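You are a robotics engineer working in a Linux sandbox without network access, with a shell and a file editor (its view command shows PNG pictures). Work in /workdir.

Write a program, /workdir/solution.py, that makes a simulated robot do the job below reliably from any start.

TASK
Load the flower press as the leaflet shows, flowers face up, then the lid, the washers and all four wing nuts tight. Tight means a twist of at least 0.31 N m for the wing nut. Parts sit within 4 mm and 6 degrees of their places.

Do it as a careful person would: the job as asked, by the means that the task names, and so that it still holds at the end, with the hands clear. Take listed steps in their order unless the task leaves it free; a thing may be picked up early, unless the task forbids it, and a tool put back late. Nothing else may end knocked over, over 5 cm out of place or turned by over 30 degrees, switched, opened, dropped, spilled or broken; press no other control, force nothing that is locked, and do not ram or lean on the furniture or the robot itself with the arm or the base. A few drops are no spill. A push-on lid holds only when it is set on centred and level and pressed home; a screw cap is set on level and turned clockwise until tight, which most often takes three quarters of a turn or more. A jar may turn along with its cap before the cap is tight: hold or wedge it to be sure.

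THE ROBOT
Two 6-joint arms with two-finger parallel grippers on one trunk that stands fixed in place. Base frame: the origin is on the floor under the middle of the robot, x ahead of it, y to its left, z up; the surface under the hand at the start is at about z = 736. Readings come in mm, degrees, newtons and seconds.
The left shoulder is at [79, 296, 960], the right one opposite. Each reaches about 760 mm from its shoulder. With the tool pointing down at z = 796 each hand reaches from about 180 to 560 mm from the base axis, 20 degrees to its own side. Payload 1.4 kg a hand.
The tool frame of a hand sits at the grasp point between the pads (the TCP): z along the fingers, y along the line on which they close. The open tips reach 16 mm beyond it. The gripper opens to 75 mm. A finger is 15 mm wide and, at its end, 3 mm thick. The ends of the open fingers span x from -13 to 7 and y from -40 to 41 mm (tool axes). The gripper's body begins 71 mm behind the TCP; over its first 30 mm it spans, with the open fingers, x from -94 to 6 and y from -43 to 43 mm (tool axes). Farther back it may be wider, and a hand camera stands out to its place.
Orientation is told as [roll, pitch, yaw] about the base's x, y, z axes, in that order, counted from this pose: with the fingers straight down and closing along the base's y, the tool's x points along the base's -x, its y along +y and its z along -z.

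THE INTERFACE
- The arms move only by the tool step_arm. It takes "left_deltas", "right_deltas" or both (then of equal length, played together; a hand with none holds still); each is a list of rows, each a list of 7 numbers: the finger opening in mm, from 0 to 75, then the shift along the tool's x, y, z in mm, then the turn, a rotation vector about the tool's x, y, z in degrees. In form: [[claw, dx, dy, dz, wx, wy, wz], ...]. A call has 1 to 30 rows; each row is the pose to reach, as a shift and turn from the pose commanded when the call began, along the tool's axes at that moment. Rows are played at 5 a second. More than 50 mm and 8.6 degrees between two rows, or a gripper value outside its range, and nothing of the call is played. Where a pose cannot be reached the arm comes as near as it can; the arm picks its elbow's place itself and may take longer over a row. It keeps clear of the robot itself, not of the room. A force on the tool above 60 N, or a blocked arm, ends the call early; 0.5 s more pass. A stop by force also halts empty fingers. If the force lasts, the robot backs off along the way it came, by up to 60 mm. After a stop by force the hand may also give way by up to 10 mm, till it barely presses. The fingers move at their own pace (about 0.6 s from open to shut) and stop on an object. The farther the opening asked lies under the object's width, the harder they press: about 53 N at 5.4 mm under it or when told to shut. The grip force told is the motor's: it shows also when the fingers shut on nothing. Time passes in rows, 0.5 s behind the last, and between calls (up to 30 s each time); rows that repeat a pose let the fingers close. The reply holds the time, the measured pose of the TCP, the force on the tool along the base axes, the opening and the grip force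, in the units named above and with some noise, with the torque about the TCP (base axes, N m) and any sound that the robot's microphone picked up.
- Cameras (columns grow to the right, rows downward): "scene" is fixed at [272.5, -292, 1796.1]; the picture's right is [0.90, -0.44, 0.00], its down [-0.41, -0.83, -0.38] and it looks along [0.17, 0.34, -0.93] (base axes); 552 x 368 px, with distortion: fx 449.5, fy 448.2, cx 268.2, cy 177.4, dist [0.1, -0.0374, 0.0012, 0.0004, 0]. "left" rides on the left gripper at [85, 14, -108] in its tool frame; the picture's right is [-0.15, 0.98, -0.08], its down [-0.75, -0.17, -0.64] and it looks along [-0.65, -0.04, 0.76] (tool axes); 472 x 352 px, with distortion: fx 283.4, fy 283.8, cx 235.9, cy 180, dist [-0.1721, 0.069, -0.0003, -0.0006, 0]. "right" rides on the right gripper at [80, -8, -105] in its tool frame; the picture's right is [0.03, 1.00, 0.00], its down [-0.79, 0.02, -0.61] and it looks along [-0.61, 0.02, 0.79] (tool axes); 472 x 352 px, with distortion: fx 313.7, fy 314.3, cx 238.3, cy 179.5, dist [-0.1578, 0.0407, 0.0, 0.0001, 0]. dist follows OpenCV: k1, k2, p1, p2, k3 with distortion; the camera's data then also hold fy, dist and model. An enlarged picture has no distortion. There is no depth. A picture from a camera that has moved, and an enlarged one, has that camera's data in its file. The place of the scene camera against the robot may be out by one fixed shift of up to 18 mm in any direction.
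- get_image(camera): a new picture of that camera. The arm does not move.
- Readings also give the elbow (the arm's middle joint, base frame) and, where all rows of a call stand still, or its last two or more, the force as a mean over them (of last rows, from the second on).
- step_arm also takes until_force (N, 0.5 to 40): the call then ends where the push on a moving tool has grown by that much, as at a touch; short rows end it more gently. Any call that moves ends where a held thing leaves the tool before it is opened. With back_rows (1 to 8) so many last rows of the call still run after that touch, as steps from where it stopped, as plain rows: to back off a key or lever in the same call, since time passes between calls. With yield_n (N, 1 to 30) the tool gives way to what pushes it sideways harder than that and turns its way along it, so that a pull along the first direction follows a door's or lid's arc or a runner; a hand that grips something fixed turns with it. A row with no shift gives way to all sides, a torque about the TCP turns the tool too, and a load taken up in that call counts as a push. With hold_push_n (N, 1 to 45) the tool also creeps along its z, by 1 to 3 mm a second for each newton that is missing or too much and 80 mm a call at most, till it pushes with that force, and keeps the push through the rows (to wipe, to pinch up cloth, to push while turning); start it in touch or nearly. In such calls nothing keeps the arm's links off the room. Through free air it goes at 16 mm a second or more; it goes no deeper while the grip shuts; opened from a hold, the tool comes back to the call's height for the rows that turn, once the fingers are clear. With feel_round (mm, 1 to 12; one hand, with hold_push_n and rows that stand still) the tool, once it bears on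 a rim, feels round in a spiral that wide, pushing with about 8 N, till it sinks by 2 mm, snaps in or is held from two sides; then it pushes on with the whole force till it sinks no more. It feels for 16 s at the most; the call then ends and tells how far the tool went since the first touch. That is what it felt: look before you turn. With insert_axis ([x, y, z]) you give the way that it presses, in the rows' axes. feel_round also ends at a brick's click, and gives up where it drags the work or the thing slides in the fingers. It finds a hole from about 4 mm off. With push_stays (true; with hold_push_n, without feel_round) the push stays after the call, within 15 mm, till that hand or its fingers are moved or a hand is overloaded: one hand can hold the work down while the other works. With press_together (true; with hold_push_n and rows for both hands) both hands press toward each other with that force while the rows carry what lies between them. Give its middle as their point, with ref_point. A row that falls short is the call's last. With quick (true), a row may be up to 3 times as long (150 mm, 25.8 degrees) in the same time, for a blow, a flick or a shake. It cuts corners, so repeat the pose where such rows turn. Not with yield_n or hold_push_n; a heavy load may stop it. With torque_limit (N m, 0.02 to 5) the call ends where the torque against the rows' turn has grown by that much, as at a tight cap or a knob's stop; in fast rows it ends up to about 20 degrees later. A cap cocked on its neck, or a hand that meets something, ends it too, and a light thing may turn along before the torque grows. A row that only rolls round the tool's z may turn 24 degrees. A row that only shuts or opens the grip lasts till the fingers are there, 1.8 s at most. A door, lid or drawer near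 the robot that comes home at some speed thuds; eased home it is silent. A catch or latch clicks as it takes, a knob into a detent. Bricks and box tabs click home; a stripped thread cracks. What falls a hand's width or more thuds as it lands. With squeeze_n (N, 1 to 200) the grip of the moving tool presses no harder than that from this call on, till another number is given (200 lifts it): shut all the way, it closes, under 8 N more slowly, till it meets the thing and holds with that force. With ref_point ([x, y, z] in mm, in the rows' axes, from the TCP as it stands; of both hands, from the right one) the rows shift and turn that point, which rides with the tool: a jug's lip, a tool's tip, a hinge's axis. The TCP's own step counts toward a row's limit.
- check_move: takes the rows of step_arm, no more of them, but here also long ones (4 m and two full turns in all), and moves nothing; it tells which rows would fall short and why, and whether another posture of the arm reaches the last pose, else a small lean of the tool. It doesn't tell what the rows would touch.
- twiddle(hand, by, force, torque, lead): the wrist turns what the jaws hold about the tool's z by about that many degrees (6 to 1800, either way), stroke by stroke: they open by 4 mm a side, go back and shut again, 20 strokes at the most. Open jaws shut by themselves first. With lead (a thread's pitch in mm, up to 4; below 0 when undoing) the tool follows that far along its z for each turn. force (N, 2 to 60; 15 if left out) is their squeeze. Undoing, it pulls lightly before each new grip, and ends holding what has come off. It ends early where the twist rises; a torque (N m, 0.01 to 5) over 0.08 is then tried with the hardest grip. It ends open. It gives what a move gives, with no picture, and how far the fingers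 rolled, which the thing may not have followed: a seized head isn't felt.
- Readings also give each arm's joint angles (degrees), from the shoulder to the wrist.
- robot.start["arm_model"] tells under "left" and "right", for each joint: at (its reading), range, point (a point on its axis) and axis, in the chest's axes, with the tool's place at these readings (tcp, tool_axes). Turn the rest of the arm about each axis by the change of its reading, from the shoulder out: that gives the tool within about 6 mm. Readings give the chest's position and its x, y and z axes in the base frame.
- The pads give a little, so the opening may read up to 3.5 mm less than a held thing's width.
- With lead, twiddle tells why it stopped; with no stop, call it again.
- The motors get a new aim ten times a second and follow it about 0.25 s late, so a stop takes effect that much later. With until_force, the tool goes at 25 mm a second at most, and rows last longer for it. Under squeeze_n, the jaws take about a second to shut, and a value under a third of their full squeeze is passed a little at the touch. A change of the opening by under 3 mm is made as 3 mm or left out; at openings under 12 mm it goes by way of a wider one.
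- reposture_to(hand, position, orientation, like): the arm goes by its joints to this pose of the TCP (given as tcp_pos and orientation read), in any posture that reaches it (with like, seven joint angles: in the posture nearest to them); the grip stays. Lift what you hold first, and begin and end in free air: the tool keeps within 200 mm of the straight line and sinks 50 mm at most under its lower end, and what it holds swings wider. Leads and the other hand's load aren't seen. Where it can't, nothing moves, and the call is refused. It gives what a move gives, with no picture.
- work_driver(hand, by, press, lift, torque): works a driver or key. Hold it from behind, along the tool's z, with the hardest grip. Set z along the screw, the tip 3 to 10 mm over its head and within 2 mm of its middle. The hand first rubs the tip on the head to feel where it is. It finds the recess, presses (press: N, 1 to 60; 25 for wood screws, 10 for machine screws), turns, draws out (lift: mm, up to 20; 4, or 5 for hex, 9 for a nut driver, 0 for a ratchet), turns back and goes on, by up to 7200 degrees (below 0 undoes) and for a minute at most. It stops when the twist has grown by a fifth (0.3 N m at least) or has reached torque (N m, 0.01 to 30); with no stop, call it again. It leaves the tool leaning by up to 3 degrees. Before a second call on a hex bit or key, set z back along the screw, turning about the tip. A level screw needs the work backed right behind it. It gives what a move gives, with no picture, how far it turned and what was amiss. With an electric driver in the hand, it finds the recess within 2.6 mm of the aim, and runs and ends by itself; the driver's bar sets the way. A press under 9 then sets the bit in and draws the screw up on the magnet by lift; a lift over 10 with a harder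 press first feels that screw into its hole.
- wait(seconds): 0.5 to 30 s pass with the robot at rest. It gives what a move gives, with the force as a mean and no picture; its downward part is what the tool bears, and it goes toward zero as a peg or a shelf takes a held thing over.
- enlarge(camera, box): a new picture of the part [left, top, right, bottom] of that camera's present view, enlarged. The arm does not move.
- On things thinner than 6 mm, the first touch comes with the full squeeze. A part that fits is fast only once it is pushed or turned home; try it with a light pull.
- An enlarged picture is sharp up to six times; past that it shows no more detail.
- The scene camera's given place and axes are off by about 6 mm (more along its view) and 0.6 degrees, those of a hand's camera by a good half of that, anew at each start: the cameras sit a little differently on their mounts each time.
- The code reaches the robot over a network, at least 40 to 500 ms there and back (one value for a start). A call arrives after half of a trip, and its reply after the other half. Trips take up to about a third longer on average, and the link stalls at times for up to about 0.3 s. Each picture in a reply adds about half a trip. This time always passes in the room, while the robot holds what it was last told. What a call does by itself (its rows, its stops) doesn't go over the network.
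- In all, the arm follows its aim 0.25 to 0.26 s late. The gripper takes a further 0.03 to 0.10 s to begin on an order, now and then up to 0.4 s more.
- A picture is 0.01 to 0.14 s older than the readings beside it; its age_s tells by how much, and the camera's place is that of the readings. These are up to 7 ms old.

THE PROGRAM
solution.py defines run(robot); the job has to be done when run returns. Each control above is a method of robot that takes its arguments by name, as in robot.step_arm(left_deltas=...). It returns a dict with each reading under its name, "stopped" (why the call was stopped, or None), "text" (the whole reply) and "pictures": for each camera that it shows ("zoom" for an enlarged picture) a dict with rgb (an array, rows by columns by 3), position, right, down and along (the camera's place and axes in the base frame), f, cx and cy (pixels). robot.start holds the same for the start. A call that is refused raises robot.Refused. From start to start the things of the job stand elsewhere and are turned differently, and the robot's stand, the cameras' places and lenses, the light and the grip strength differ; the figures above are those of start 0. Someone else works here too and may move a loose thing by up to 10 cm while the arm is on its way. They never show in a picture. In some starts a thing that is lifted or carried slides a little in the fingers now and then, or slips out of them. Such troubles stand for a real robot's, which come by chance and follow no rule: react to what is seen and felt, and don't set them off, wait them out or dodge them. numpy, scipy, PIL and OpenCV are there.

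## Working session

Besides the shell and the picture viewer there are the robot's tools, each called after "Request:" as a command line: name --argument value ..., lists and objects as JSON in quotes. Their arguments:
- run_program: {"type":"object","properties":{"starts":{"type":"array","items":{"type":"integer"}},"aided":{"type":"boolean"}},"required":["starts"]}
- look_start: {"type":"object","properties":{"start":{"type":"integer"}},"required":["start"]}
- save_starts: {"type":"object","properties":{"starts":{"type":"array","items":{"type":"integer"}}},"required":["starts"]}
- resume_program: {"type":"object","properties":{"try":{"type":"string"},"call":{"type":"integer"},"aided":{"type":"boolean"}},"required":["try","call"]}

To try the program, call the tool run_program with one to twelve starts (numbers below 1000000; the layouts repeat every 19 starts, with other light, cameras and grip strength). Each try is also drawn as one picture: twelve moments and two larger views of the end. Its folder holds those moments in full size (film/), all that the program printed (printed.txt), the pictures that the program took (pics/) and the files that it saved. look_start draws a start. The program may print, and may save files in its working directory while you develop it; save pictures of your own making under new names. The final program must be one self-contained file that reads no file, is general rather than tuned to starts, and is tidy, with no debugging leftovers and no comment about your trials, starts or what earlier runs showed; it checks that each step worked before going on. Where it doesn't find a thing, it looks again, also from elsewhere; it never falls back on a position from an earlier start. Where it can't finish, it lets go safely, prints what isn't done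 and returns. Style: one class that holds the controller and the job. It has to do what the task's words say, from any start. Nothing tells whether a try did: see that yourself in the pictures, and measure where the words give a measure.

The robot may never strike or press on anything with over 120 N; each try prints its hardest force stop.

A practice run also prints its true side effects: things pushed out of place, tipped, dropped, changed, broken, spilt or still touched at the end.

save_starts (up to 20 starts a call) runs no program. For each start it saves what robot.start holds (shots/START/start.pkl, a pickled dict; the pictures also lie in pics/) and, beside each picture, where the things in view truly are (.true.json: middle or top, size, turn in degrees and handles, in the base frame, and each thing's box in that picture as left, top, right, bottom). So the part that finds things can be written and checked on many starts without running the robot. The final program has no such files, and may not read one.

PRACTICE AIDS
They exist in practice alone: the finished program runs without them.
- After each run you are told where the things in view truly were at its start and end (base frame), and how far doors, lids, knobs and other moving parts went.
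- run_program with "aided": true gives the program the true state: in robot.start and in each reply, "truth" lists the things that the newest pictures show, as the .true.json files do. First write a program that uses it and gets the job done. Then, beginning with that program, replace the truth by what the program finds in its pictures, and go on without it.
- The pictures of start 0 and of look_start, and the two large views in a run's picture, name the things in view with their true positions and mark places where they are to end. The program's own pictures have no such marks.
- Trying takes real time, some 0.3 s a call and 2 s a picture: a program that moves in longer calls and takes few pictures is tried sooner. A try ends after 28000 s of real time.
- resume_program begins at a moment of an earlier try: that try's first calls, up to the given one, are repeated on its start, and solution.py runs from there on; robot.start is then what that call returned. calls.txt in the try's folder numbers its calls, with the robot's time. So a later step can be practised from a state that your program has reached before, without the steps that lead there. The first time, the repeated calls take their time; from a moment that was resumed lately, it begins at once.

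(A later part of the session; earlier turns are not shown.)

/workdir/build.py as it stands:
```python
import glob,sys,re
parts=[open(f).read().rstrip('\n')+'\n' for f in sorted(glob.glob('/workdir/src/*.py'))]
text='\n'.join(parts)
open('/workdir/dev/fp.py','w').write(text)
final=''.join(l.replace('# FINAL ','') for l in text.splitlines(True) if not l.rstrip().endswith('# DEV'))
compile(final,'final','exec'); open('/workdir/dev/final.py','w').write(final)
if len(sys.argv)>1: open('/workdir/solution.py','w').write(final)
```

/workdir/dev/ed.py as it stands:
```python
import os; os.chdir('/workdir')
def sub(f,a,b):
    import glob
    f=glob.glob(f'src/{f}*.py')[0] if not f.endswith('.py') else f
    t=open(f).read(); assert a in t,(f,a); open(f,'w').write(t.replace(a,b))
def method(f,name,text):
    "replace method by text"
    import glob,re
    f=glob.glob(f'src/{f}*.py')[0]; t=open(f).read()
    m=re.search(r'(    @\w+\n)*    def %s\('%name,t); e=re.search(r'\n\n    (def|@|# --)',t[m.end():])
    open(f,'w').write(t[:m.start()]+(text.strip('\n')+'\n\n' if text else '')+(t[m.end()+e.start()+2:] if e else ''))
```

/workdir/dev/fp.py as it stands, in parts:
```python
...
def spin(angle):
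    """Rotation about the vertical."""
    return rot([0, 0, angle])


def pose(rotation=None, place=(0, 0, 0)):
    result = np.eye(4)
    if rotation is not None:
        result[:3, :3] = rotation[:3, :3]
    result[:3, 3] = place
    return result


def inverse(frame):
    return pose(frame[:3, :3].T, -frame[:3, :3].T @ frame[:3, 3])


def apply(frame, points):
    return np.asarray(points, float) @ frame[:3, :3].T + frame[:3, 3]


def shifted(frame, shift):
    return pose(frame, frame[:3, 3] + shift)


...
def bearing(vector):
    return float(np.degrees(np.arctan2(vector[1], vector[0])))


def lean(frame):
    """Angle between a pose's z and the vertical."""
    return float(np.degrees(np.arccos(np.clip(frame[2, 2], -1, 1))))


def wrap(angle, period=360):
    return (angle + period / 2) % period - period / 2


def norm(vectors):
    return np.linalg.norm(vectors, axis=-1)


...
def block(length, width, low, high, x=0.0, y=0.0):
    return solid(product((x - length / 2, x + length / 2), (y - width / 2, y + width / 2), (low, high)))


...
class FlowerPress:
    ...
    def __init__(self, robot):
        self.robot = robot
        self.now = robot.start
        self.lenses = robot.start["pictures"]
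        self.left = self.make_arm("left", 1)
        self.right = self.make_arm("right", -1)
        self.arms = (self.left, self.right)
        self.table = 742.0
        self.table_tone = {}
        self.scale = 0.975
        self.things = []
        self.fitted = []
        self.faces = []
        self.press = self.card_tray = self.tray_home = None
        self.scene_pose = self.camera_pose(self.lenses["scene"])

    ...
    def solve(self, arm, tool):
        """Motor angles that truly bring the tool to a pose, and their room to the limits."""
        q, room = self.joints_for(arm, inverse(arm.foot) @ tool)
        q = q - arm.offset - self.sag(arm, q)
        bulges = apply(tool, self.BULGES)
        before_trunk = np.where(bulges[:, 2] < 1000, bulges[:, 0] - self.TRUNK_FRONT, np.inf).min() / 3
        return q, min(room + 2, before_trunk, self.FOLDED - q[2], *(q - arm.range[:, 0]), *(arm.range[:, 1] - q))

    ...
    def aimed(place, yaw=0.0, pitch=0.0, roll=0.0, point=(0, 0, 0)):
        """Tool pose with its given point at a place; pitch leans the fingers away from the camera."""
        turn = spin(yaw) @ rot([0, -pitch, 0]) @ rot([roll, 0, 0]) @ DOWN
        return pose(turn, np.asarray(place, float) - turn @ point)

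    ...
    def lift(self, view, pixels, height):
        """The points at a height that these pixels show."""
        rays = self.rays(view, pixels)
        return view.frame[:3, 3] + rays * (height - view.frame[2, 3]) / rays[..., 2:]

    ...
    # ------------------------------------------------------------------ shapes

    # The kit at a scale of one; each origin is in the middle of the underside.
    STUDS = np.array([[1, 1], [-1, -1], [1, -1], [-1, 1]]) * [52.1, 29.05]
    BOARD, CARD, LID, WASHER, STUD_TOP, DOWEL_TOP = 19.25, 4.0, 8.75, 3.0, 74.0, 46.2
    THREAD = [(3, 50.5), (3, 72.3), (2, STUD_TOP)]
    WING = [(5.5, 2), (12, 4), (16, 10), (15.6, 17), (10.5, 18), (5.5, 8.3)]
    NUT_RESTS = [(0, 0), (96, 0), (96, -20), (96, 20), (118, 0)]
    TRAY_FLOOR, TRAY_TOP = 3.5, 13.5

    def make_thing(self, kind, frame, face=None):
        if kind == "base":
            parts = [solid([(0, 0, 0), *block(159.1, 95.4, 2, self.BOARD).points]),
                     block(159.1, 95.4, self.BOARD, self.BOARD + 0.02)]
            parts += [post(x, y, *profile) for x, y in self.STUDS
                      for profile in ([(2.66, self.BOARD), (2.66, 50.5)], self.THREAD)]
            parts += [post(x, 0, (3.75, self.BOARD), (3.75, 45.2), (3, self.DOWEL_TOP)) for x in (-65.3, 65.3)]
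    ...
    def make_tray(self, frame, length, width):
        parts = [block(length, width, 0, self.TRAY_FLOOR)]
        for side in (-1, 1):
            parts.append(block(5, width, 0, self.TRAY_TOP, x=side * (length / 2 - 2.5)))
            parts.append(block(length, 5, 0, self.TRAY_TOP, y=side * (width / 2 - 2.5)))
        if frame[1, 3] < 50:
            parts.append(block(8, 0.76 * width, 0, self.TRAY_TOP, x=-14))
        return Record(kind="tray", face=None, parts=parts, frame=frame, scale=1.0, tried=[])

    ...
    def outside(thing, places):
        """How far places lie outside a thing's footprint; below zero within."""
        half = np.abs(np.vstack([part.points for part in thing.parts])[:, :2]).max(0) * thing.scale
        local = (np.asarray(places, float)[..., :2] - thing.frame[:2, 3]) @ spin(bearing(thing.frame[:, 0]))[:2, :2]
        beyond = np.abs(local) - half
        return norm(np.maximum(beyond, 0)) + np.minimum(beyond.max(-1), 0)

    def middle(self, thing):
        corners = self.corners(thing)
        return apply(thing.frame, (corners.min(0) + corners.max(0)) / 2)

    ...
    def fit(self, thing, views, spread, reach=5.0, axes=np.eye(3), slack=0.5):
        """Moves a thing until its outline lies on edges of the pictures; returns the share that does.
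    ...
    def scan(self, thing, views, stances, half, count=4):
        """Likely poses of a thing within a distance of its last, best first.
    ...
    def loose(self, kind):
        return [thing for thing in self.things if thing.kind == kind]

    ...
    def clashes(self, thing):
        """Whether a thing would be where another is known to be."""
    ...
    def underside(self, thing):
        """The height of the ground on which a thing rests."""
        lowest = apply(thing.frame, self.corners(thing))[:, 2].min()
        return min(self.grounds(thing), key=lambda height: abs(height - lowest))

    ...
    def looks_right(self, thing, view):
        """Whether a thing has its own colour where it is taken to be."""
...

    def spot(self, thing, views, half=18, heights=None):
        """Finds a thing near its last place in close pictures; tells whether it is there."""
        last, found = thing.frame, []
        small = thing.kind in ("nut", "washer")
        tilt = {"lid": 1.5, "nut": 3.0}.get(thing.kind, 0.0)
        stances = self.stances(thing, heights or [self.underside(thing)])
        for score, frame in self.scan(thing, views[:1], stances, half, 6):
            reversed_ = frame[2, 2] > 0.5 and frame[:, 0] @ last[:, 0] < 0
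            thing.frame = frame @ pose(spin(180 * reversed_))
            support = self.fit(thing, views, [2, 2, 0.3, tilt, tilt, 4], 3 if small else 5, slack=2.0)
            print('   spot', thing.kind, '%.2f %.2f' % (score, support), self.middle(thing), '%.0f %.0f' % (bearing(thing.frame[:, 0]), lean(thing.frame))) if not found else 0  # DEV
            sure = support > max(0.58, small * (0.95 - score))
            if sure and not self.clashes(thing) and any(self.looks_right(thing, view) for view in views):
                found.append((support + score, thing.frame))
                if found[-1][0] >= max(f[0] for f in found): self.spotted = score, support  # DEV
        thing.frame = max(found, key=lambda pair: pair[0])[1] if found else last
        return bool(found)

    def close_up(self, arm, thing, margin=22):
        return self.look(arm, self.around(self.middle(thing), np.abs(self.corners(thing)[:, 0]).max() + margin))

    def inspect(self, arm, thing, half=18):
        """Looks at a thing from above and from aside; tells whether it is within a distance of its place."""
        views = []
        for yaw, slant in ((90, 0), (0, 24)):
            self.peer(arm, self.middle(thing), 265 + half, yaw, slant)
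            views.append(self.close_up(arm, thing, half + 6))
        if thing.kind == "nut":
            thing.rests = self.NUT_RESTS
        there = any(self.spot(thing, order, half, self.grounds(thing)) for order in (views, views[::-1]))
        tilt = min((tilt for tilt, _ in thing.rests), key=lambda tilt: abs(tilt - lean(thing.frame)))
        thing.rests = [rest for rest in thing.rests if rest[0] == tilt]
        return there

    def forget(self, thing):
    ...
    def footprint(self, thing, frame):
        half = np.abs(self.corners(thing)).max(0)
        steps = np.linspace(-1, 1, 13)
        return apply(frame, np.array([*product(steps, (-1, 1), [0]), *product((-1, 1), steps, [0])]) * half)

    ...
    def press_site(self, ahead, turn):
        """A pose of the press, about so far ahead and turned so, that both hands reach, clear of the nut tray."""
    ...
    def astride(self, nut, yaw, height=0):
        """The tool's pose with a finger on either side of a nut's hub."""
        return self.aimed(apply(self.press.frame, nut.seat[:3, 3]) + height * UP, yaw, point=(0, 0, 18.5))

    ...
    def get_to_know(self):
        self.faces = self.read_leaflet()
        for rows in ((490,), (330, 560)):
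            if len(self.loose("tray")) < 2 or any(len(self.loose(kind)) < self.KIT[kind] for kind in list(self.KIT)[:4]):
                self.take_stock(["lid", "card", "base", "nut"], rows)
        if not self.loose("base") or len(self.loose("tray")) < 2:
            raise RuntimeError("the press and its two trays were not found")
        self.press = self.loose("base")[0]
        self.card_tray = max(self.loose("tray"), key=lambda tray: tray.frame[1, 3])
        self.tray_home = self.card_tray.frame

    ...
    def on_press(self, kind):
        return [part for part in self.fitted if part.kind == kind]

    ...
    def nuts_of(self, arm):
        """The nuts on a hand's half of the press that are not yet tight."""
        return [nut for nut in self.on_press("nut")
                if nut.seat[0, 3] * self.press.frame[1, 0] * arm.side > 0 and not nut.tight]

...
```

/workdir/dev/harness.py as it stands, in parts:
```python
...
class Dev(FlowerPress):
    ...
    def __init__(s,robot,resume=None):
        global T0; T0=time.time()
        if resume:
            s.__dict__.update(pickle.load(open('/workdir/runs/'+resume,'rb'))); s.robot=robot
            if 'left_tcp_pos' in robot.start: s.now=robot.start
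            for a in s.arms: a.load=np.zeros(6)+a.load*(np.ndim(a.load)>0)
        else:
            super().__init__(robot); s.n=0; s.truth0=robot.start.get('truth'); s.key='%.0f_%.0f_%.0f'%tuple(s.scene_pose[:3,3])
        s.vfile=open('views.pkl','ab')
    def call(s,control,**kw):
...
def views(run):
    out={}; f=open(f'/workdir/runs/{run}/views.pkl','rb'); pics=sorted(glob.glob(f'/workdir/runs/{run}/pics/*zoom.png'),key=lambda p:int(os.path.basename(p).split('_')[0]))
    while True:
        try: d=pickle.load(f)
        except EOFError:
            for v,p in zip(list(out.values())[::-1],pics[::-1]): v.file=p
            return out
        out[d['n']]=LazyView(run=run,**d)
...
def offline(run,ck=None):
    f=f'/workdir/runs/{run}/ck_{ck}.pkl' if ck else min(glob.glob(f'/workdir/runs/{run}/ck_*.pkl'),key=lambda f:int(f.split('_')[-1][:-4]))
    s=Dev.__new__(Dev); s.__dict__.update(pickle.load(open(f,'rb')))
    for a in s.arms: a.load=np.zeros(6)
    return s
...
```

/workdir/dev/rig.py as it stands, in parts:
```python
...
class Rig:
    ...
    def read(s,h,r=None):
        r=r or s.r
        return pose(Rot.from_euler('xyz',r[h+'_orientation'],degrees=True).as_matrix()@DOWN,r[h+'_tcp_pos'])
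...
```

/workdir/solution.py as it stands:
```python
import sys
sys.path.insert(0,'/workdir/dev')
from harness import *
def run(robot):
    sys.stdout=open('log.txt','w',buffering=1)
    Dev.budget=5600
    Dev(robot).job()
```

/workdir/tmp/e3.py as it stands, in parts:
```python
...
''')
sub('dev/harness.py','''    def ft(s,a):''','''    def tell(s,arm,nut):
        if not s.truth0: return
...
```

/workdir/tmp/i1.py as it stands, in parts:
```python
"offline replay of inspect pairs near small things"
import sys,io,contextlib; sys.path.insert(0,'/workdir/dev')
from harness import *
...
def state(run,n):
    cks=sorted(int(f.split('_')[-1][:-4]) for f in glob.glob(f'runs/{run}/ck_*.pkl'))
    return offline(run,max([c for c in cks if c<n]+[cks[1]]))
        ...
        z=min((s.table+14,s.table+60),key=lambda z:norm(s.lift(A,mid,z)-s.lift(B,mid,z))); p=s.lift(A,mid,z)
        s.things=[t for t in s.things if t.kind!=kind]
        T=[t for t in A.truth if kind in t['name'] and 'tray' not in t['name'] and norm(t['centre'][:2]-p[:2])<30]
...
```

```bash
cd /workdir && python3 - <<'E'
import sys; sys.path.insert(0,'/workdir/dev')
from ed import *
sub('35','''            parts.append(block(8, 0.76 * width, 0, self.TRAY_TOP, x=-14))
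''','''            parts += [block(0.38 * length, 8, 0, self.TRAY_TOP, x=0.3 * length, y=y) for y in (-29, 29)]
            parts.append(block(8, 0.82 * width, 0, self.TRAY_TOP, x=self.WASHER_RAIL))
''')
sub('35','TRAY_FLOOR, TRAY_TOP = 3.5, 13.5','TRAY_FLOOR, TRAY_TOP, WASHER_RAIL = 3.5, 13.5, -11.0')
method('55','spot','''
    def spot(self, thing, views, half=18, heights=None):
        """Finds a thing near its last place in close pictures; tells whether it is there."""
        last, found = thing.frame, []
        small = thing.kind in ("nut", "washer")
        tilt = {"lid": 1.5, "nut": 3.0}.get(thing.kind, 0.0)
        stances = self.stances(thing, heights or [self.underside(thing)])
        for score, frame in self.scan(thing, views[:1], stances, half, 6):
            reversed_ = frame[2, 2] > 0.5 and frame[:, 0] @ last[:, 0] < 0
            thing.frame = frame @ pose(spin(180 * reversed_))
            agreeing = views[:1] + [self.aligned(view, thing) for view in views[1:]]
            support = self.fit(thing, agreeing, [2, 2, 0.3, tilt, tilt, 4], 3 if small else 5, slack=1.0)
            print('   spot', thing.kind, '%.2f %.2f' % (score, support), self.middle(thing), '%.0f %.0f' % (bearing(thing.frame[:, 0]), lean(thing.frame))) if not found else 0  # DEV
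            sure = support > max(0.58, small * (0.95 - score)) and (score > 0.3 or thing.kind != "washer")
            if sure and not self.clashes(thing) and any(self.looks_right(thing, view) for view in agreeing):
                discord = norm((agreeing[-1].frame - views[-1].frame)[:3, 3])
                found.append((support + score - discord / 100 - 0.2 * self.unlikely(thing), thing.frame))
                if found[-1][0] >= max(f[0] for f in found): self.spotted = score, support  # DEV
        thing.frame = max(found, key=lambda pair: pair[0])[1] if found else last
        return bool(found)

    def aligned(self, view, thing):
        """A view with its camera shifted a little, so that it shows a thing where that is taken to be."""
        for _, frame in self.scan(thing, [view], [thing.frame], 8, 1):
            return Record(**{**vars(view), "frame": shifted(view.frame, (thing.frame - frame)[:3, 3])})
        return view

    def unlikely(self, thing):
        """Whether a washer would be level with its rail but beside it, or right at the rail but lower."""
        if thing.kind != "washer":
            return False
        x, y, z = apply(inverse(self.parts_tray.frame), thing.frame[:3, 3])
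        return (abs(x - self.WASHER_RAIL) < 8 and abs(y) < 105) != (abs(z - self.TRAY_TOP) < 4)
''')
sub('00','self.press = self.card_tray = self.tray_home = None','self.press = self.card_tray = self.parts_tray = self.tray_home = None')
sub('90','''        self.card_tray = max(self.loose("tray"), key=lambda tray: tray.frame[1, 3])
''','''        self.parts_tray, *_, self.card_tray = sorted(self.loose("tray"), key=lambda tray: tray.frame[1, 3])
''')
sub('dev/harness.py','''    for a in s.arms: a.load=np.zeros(6)
    return s''','''    for a in s.arms: a.load=np.zeros(6)
    upgrade(s); return s
def upgrade(s):
    if not hasattr(s,'parts_tray'): s.parts_tray=min(s.loose('tray'),key=lambda t:t.frame[1,3],default=None)''')
sub('tmp/i1.py','''        s.things=[t for t in s.things if t.kind!=kind]''','''        if min(norm(s.lift(A,mid,s.table+h)-s.lift(B,mid,s.table+h)) for h in range(0,80,4))>10: continue
        s.things=[t for t in s.things if t.kind!=kind]''')
sub('tmp/i1.py','[:22]','[:22 if n0 else 90]')
E
python3 build.py; (python3 tmp/i1.py washer 029_start{7,9,10} 028_start{1,6} > tmp/o1.txt 2>&1 & python3 tmp/i1.py washer 029_start{11,13,14,16,18} > tmp/o2.txt 2>&1; wait); cat tmp/o1.txt tmp/o2.txt | sed 's/ t0\/0//g'; (python3 tmp/i1.py nut 029_start{0,10,13} 028_start2 > tmp/o1.txt 2>&1 & python3 tmp/i1.py nut 029_start{14,17,18} 028_start4 > tmp/o2.txt 2>&1; wait); cat tmp/o1.txt tmp/o2.txt | sed 's/ t0\/0//g'
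```

```text
029_start7 POS 771:0.70/0.85 z13 dz1 | 775:0.67/0.83 z13 dz1 | 779:0.66/0.83 z13 dz1 | 783:0.63/0.84 z13 dz1 | 930:-(z3 t0 d26) | 958:0.68/0.85 z3 dz1 | 986:0.68/0.83 z3 dz1 | 988:0.53/0.82 z3 dz1 | 990:0.69/0.83 z3 dz1 | 1018:0.66/0.82 z3 dz1 | 1046:0.69/0.83 z3 dz1 | 1074:0.68/0.83 z3 dz1 | 1102:0.72/0.85 z0 dz-2 | 1104:0.54/0.84 z3 dz1 | 1106:0.72/0.84 z0 dz-2 | 1108:0.54/0.82 z3 dz1 | 1110:0.76/0.84 z0 dz-2 | 1112:0.54/0.84 z0 dz-2 | 1114:0.76/0.84 z0 dz-2 
    NEG 
029_start9 POS 730:0.72/0.81 z13 dz0 | 734:0.66/0.85 z13 dz0 | 738:0.68/0.79 z13 dz0 | 742:0.73/0.82 z13 dz0 
    NEG - - - - - - - - - -
029_start10 POS 763:0.66/0.81 z13 dz2 | 767:0.69/0.81 z13 dz2 | 771:0.71/0.83 z13 dz2 | 775:0.70/0.83 z13 dz2 
    NEG - - - - - - - - - - -
028_start1 POS 697:0.72/0.83 z13 dz0 | 701:0.70/0.85 z13 dz1 | 705:0.69/0.82 z13 dz0 | 709:0.73/0.83 z13 dz0 | 1022:-(z52 t0 d27) 
    NEG - - -
028_start6 POS 2593:0.69/0.87 z13 dz0 | 2597:0.68/0.87 z13 dz0 | 2601:0.69/0.89 z13 dz0 | 2605:0.68/0.87 z13 dz0 
    NEG 
029_start11 POS 852:0.75/0.80 z13 dz1 | 856:0.72/0.79 z13 dz1 | 860:0.72/0.79 z13 dz1 | 864:0.73/0.79 z13 dz1 
    NEG - - - - - - - - - -
029_start13 POS 880:0.72/0.75 z13 dz1 | 884:0.71/0.73 z13 dz1 | 888:0.71/0.75 z13 dz1 | 892:0.70/0.80 z13 dz1 | 1093:0.41/0.59 z51 dz-13 t0/55 | 1095:-(z65 t55 d6) 
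    NEG - - - - - - - - - -
029_start14 POS 1494:0.68/0.85 z13 dz2 | 1498:0.71/0.84 z13 dz2 | 1502:0.70/0.84 z13 dz2 | 1506:0.40/0.60 z3 dz-6 t0/61 
    NEG - - - - - - - - - - -
029_start16 POS 887:0.73/0.78 z13 dz1 | 891:0.68/0.80 z13 dz1 | 895:0.73/0.78 z13 dz1 | 899:0.70/0.77 z13 dz1 | 991:0.71/0.76 z13 dz1 
    NEG 
029_start18 POS 794:0.59/0.75 z13 dz3 | 798:0.61/0.79 z13 dz3 | 802:0.54/0.71 z13 dz3 | 806:0.55/0.74 z13 dz3 
    NEG - - - -
029_start0 POS 74:0.53/0.83 z9 dz1 t116/118 | 78:0.40/0.85 z7 dz1 t95/96 | 82:0.54/0.81 z7 dz1 t94/96 | 143:0.50/0.79 z8 dz2 t94/96 | 1001:0.57/0.87 z8 dz1 t96/96 | 1021:0.31/0.88 z0 dz0 | 1072:0.49/0.86 z8 dz2 t95/96 | 1094:0.35/0.69 z0 dz0 | 1161:0.49/0.84 z9 dz1 t114/118 | 1185:0.50/0.92 z0 dz0 
    NEG 86:0.65/0.90 z3 - - - -
029_start10 POS 161:0.60/0.83 z12 dz2 t116/118 | 165:0.40/0.86 z7 dz3 t95/96 | 169:0.55/0.91 z3 dz3 t1/0 | 173:0.49/0.90 z3 dz3 | 799:-(z3 t96 d13) | 1155:0.48/0.87 z8 dz5 t96/96 | 1193:0.35/0.88 z0 dz3 | 1281:0.42/0.90 z0 dz3 
    NEG - - - - - - - - - - - - - - - - - - 851:0.26/0.69 z30 - - - -
029_start13 POS 161:0.51/0.79 z8 dz0 t116/118 | 165:0.53/0.84 z8 dz0 t116/118 | 169:0.53/0.83 z7 dz2 t96/96 | 223:0.57/0.90 z0 dz0 t1/0 | 255:0.38/0.91 z0 dz0 t1/0 
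    NEG 173:0.53/0.86 z3 - - - - - - - - 1132:0.37/0.58 z9 - - - - - - - - - - - - - 1262:0.38/0.63 z9 - - 1276:0.32/0.65 z9 - - - - - - - - - - - - - - - - - - - - - - - - - - - -
028_start2 POS 74:0.49/0.86 z3 dz-1 | 78:0.50/0.79 z8 dz1 t93/96 | 82:0.53/0.82 z9 dz-1 t116/118 | 86:0.61/0.86 z3 dz-1 | 818:0.50/0.78 z8 dz1 t94/96 | 849:0.68/0.83 z9 dz-1 t114/118 | 879:0.47/0.87 z0 dz-0 | 924:0.47/0.73 z13 dz-1 t116/118 | 928:0.50/0.79 z8 dz1 t94/96 | 953:0.50/0.82 z8 dz1 t96/96 | 1027:0.51/0.78 z8 dz1 t95/96 | 1029:0.60/0.75 z7 dz1 t93/96 | 1031:0.50/0.78 z8 dz2 t93/96 | 1033:0.59/0.75 z7 dz0 t93/96 | 1035:0.50/0.77 z8 dz2 t93/96 | 1037:0.62/0.75 z7 dz1 t93/96 | 1039:0.50/0.79 z8 dz1 t93/96 | 1041:0.59/0.76 z7 dz1 t92/96 | 1043:0.50/0.78 z8 dz1 t93/96 | 1045:0.62/0.76 z7 dz1 t92/96 | 1047:0.49/0.77 z8 dz2 t93/96 | 1049:0.60/0.76 z7 dz1 t92/96 | 1051:0.49/0.77 z8 dz2 t93/96 | 1053:0.59/0.76 z7 dz1 t92/96 | 1055:0.49/0.78 z8 dz1 t94/96 | 1057:0.60/0.76 z7 dz1 t92/96 | 1059:0.50/0.77 z8 dz2 t93/96 | 1061:0.63/0.72 z7 dz1 t91/96 | 1063:0.47/0.78 z8 dz1 t94/96 | 1065:0.60/0.75 z7 dz1 t93/96 | 1067:0.51/0.78 z8 dz1 t94/96 | 1069:0.61/0.76 z7 dz0 t93/96 | 1071:0.48/0.78 z8 dz2 t93/96 | 1073:0.60/0.77 z7 dz0 t93/96 | 1075:0.48/0.78 z8 dz2 t93/96 | 1077:0.63/0.77 z7 dz1 t93/96 | 1079:0.49/0.78 z8 dz2 t93/96 
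    NEG - - - - -
029_start14 POS 161:0.68/0.88 z7 dz1 t95/96 | 165:0.50/0.89 z9 dz1 t117/118 | 169:0.60/0.92 z9 dz2 t115/118 | 173:0.54/0.87 z3 dz1 t1/0 | 2036:0.33/0.84 z8 dz3 t95/96 
    NEG - - - - - - - - - - - - - - - - - - - - - - - - - - - - - - - - - - - - - - - - - - - - - - - - - - - - - - -
029_start17 POS 161:0.50/0.85 z8 dz1 t115/118 | 165:0.58/0.81 z6 dz1 t96/96 | 169:0.61/0.80 z8 dz0 t121/118 | 173:0.49/0.85 z3 dz0 t3/0 | 223:0.46/0.85 z0 dz1 t1/0 | 227:0.57/0.80 z8 dz0 t121/118 | 233:0.49/0.84 z0 dz1 t1/0 | 260:0.45/0.84 z0 dz1 
    NEG 
029_start18 POS 161:0.59/0.91 z0 dz3 | 165:0.53/0.90 z0 dz3 | 169:0.53/0.88 z3 dz2 | 173:0.51/0.89 z3 dz2 | 224:0.47/0.91 z0 dz3 | 1021:0.50/0.92 z0 dz3 | 1109:0.58/0.92 z0 dz3 | 1111:-(z5 t0 d25) | 1115:0.53/0.92 z0 dz3 
    NEG - - - -
028_start4 POS 161:0.62/0.90 z7 dz2 t96/96 | 165:0.65/0.89 z7 dz2 t94/96 | 169:0.50/0.90 z7 dz2 t94/96 | 173:0.40/0.87 z3 dz1 t2/0 | 220:0.43/0.92 z0 dz2 | 991:0.55/0.84 z7 dz2 t96/96 | 1023:0.34/0.91 z0 dz2 t1/0 | 1091:0.62/0.91 z0 dz2 t1/0 
    NEG - - - -
```

```bash
cd /workdir && tail -42 runs/029_start12/log.txt | cut -c1-170 | head -32; python3 - <<'E'
import re,glob
import numpy as np
for k in('nut','washer','card','lid','base'):
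    v=[(float(a),float(b)) for f in glob.glob('runs/02[89]_start*/log.txt') for a,b in re.findall(r'grasp %s .*\n   spot \w+ ([\d.]+) ([\d.]+).*\n   settled'%k,open(f).read())]
    print(k,len(v),sorted(v,key=sum)[:8])
import sys; sys.path.insert(0,'/workdir/tmp')
from i1 import *
for run in sorted(glob.glob('runs/02[89]_start*')):
    run=run[5:]; s=state(run,9999)
    if s.on_press('lid'):
        a=s.press_site(*s.FOR_TURNING); b=s.press_site(*s.FOR_LOADING); print(run,b[:2,3],round(bearing(b[:,0])),a[:2,3],round(bearing(a[:,0])),'room %.0f %.0f'%tuple(s.outside(t,s.footprint(s.press,a)).min() for t in (s.parts_tray,s.card_tray)),s.parts_tray.frame[:2,3].round())
E
```

```text
   spot base 0.36 0.88 [314.76  19.91 779.37] -91 0
grasp base [314.76  19.91 779.37] ('left', [(0, 0, 67), 0, 0, 0, 0], 45, '2.8')
   spot base 0.17 0.92 [315.45  19.71 779.81] -91 0
   settled [-0.06 -0.01  0.63  0.14 -0.06 -0.33] [ 50.76  38.18  89.51  53.12  87.51 -42.02]
   settled [ 0.1   0.08 -0.65  0.03 -0.15 -0.03] [ 50.77  38.01  89.55  53.43  87.51 -42.42]
  seized 25.2 [ 0.03  0.17  0.77 -0.06  0.13 -0.14]
   spot base 0.36 0.85 [312.62  14.66 779.29] -83 0
grasp base [312.62  14.66 779.29] ('left', [(0, 0, 67), 0, 0, 0, 0], 45, '2.8')
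   spot base 0.18 0.91 [313.48  14.02 779.63] -83 0
   settled [ 0.51 -0.39  0.26  0.1  -0.44  0.03] [ 50.81  39.83  86.84  54.61  87.09 -34.18]
   settled [-0.09  0.03  0.45  0.23 -0.15 -0.06] [ 50.71  39.84  86.87  54.24  87.38 -33.88]
  seized 25.2 [ 0.31 -0.38 -0.64 -0.25  0.13  0.14]
   spot base 0.37 0.86 [311.52  12.03 779.28] -81 0
grasp base [311.52  12.03 779.28] ('left', [(0, 0, 67), 0, 0, 0, 0], 45, '2.8')
   spot base 0.20 0.91 [312.31  12.15 779.64] -81 0
   settled [-0.44  0.56 -0.19  0.26  0.17 -0.45] [ 50.97  39.96  86.46  54.28  87.61 -31.32]
   settled [-0.24  0.18 -0.18  0.15  0.   -0.23] [ 50.98  39.88  86.52  54.52  87.4  -31.69]
  seized 25.2 [-0.01 -0.12  0.19 -0.16  0.01  0.07]
   spot base 0.34 0.84 [310.67  11.62 779.22] -81 0
grasp base [310.67  11.62 779.22] ('left', [(0, 0, 67), 0, 0, 0, 0], 45, '2.8')
   spot base 0.19 0.91 [312.08  12.08 779.79] -80 0
   settled [-0.07  0.48 -0.8   0.14  0.46  0.16] [ 51.23  39.61  86.71  54.21  87.91 -31.5 ]
   settled [-0.   -0.16 -0.23 -0.19  0.52  0.16] [ 51.25  39.58  86.96  54.19  88.17 -31.49]
  seized 25.2 [-0.2   0.5   0.41  0.17 -0.54 -0.27]
   spot base 0.34 0.85 [311.28  11.89 779.27] -80 0
grasp base [311.28  11.89 779.27] ('left', [(0, 0, 67), 0, 0, 0, 0], 45, '2.8')
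   spot base 0.20 0.91 [312.    11.6  779.83] -80 0
   settled [1.15 0.23 0.08 0.04 0.14 0.15] [ 51.09  39.83  86.73  54.4   87.72 -31.31]
   settled [-0.51 -0.6   0.21  0.37 -0.08 -0.22] [ 51.02  39.81  86.71  54.21  87.19 -31.4 ]
  seized 25.2 [-0.03 -0.08 -0.2  -0.43  0.04  0.12]
   spot base 0.37 0.85 [311.26  11.41 779.26] -80 0
Traceback (most recent call last):
nut 84 [(0.35, 0.62), (0.34, 0.7), (0.33, 0.73), (0.33, 0.81), (0.42, 0.78), (0.36, 0.88), (0.45, 0.81), (0.34, 0.92)]
washer 76 [(0.4, 0.68), (0.46, 0.68), (0.48, 0.82), (0.45, 0.87), (0.44, 0.88), (0.44, 0.89), (0.49, 0.86), (0.47, 0.88)]
card 137 [(0.61, 0.8), (0.59, 0.86), (0.63, 0.82), (0.55, 0.91), (0.61, 0.86), (0.6, 0.87), (0.6, 0.87), (0.64, 0.83)]
lid 20 [(0.35, 0.66), (0.38, 0.64), (0.34, 0.7), (0.33, 0.73), (0.37, 0.7), (0.31, 0.82), (0.39, 0.76), (0.29, 0.86)]
base 96 [(0.21, 0.66), (0.28, 0.68), (0.19, 0.8), (0.18, 0.84), (0.23, 0.79), (0.23, 0.79), (0.17, 0.86), (0.15, 0.88)]
028_start1 [340. -10.] 55 [360. -10.] 110 room 48 66 [ 536. -215.]
028_start2 [335. -10.] 55 [360.  90.] 110 room 29 24 [ 523. -161.]
028_start3 [340. -10.] 55 [360.  30.] 110 room 26 89 [ 560. -156.]
028_start4 [340. -10.] 55 [355.  10.] 110 room 22 63 [ 514. -207.]
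028_start5 [340. -10.] 55 [360. -10.] 110 room 24 83 [ 578. -182.]
028_start6 [340. -10.] 55 [360.   0.] 110 room 23 79 [ 495. -217.]
028_start8 [340. -10.] 55 [360. -10.] 110 room 38 70 [ 568. -216.]
029_start0 [335. -10.] 55 [340. -10.] 100 room 22 184 [ 543. -134.]
029_start10 [340. -10.] 55 [360. -10.] 110 room 45 67 [ 560. -223.]
029_start11 [315. -10.] 55 [330. -10.] 100 room 23 219 [535. -85.]
029_start12 [340.  60.] 55 [330. -10.] 100 room 20 207 [541. -92.]
029_start13 [335.  20.] 55 [360.  70.] 110 room 28 50 [ 499. -165.]
029_start14 [340. -10.] 55 [360. -10.] 110 room 142 -16 [ 603. -298.]
029_start16 [335.  40.] 55 [330. -10.] 100 room 24 150 [539. -94.]
029_start18 [335.  60.] 55 [360. 120.] 110 room 26 20 [ 523. -104.]
029_start7 [340. -10.] 55 [360. -10.] 110 room 71 11 [ 574. -242.]
029_start9 [340. -10.] 55 [360. -10.] 110 room 33 71 [ 543. -203.]
```

```bash
cd /workdir && cat > tmp/r2.py <<'E'
import sys; sys.path.insert(0,'/workdir/tmp')
from i1 import *
s=offline('029_start0',1232)
def rng(arm,nut):
    yaws = bearing(s.press.frame[:3, 3] - arm.shoulder) + np.arange(135, -136, -3)
    ok=[s.solve(arm, s.astride(nut, yaw))[1] > 8 for yaw in yaws]
    k=np.flatnonzero(ok)
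    return 0 if not len(k) else 3*(k[-1]-k[0])*(1 if len(k)==k[-1]-k[0]+1 else -1)
def br(arm):
    self=s
    frame = self.press.frame @ pose(spin(90 - 90 * arm.side * np.sign(self.press.frame[1, 0])))
    place = apply(frame, np.array([58, -48, 56]) * self.scale - [0, 4.5, 0])
    slant = np.clip(wrap(78 * arm.side - bearing(frame[:, 0])), -45, -3)
    return s.solve(arm,self.aimed(place, bearing(frame[:, 0]) + slant, -50, point=(7, 0, 16)))[1]
for yaw in(80,95,110):
    print('yaw',yaw)
    for x in(290,300,310,320,340,360,380):
        row=[]
        for y in(-60,-30,0,30,60,90):
            s.press.frame=pose(spin(yaw),[x,y,s.table])
            R=[rng(a,n) for a in s.arms for n in s.nuts_of(a)]
            row.append('%4d %3.0f %3.0f'%(min(R),br(s.left),br(s.right)))
        print(x,' |'.join(row))
E
python3 tmp/r2.py
```

```text
yaw 80
290  135   9 -17 | 135  16 -19 | 132  24 -29 | 129  31 -36 | 126  39 -41 | 120  40 -45
300  171  10 -15 | 171  17 -17 | 165  24 -27 | 162  32 -34 | 159  39 -40 | 159  40 -44
310  183  11 -13 | 180  18 -16 | 174  25 -25 | 171  32 -33 | 168  39 -38 | 168  40 -42
320  192  12 -10 | 189  19 -14 | 183  25 -24 | 180  33 -31 | 180  39 -37 | 177  40 -41
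340  228  14  -5 | 228  20 -12 | 225  27 -21 | 228  33 -28 | 228  39 -34 | 228  40 -38
360  228  15  -1 | 228  21 -10 | 225  28 -19 | 228  34 -26 | 228  39 -31 | 228  39 -36
380 -225  17   1 | 225  22  -8 | 225  28 -17 | 225  35 -23 | 228  39 -29 |-228  35 -33
yaw 95
290  153  10   3 | 153  17   0 | 156  25  -0 | 162  33  -6 | 162  37 -14 | 159  39 -21
300  159  11   5 | 162  18   3 | 165  26   2 | 171  34  -5 | 174  39 -13 | 168  40 -19
310  168  12   8 | 171  19   5 | 174  26   5 | 180  34  -3 | 183  39 -11 | 180  40 -18
320  180  12  10 | 183  19   8 | 186  27   7 | 192  34  -2 | 195  39 -10 | 195  40 -16
340  228  14  15 | 228  21  13 | 228  28   9 | 225  35   0 | 225  39  -7 | 225  40 -14
360  228  15  20 | 228  22  18 | 225  28  11 | 225  35   3 | 225  39  -5 |-225  40 -11
380  225  17  25 | 225  23  22 | 225  29  13 | 225  36   4 | 225  39  -3 |-225  37  -9
yaw 110
290  102  10  15 |  99  18  15 |  99  27  15 |  99  31  15 |  99  33   7 | 102  34  -0
300  150  11  18 | 153  19  18 | 153  27  18 | 159  34  18 | 165  35   9 | 171  38   1
310  156  12  21 | 159  20  21 | 162  28  20 | 168  36  19 | 171  38  10 | 177  41   3
320  165  13  25 | 168  21  24 | 171  28  23 | 177  36  20 | 180  39  11 | 183  41   4
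340 -228  15  31 |-228  22  30 | 195  29  28 | 201  37  22 | 204  39  14 |-225  41   6
360  228  16  37 | 225  23  35 | 225  30  31 | 225  37  23 | 225  39  16 |-225  41   9
380  225  18  38 | 225  24  37 | 225  31  33 | 225  38  25 |-225  39  17 |-225  38  11
```

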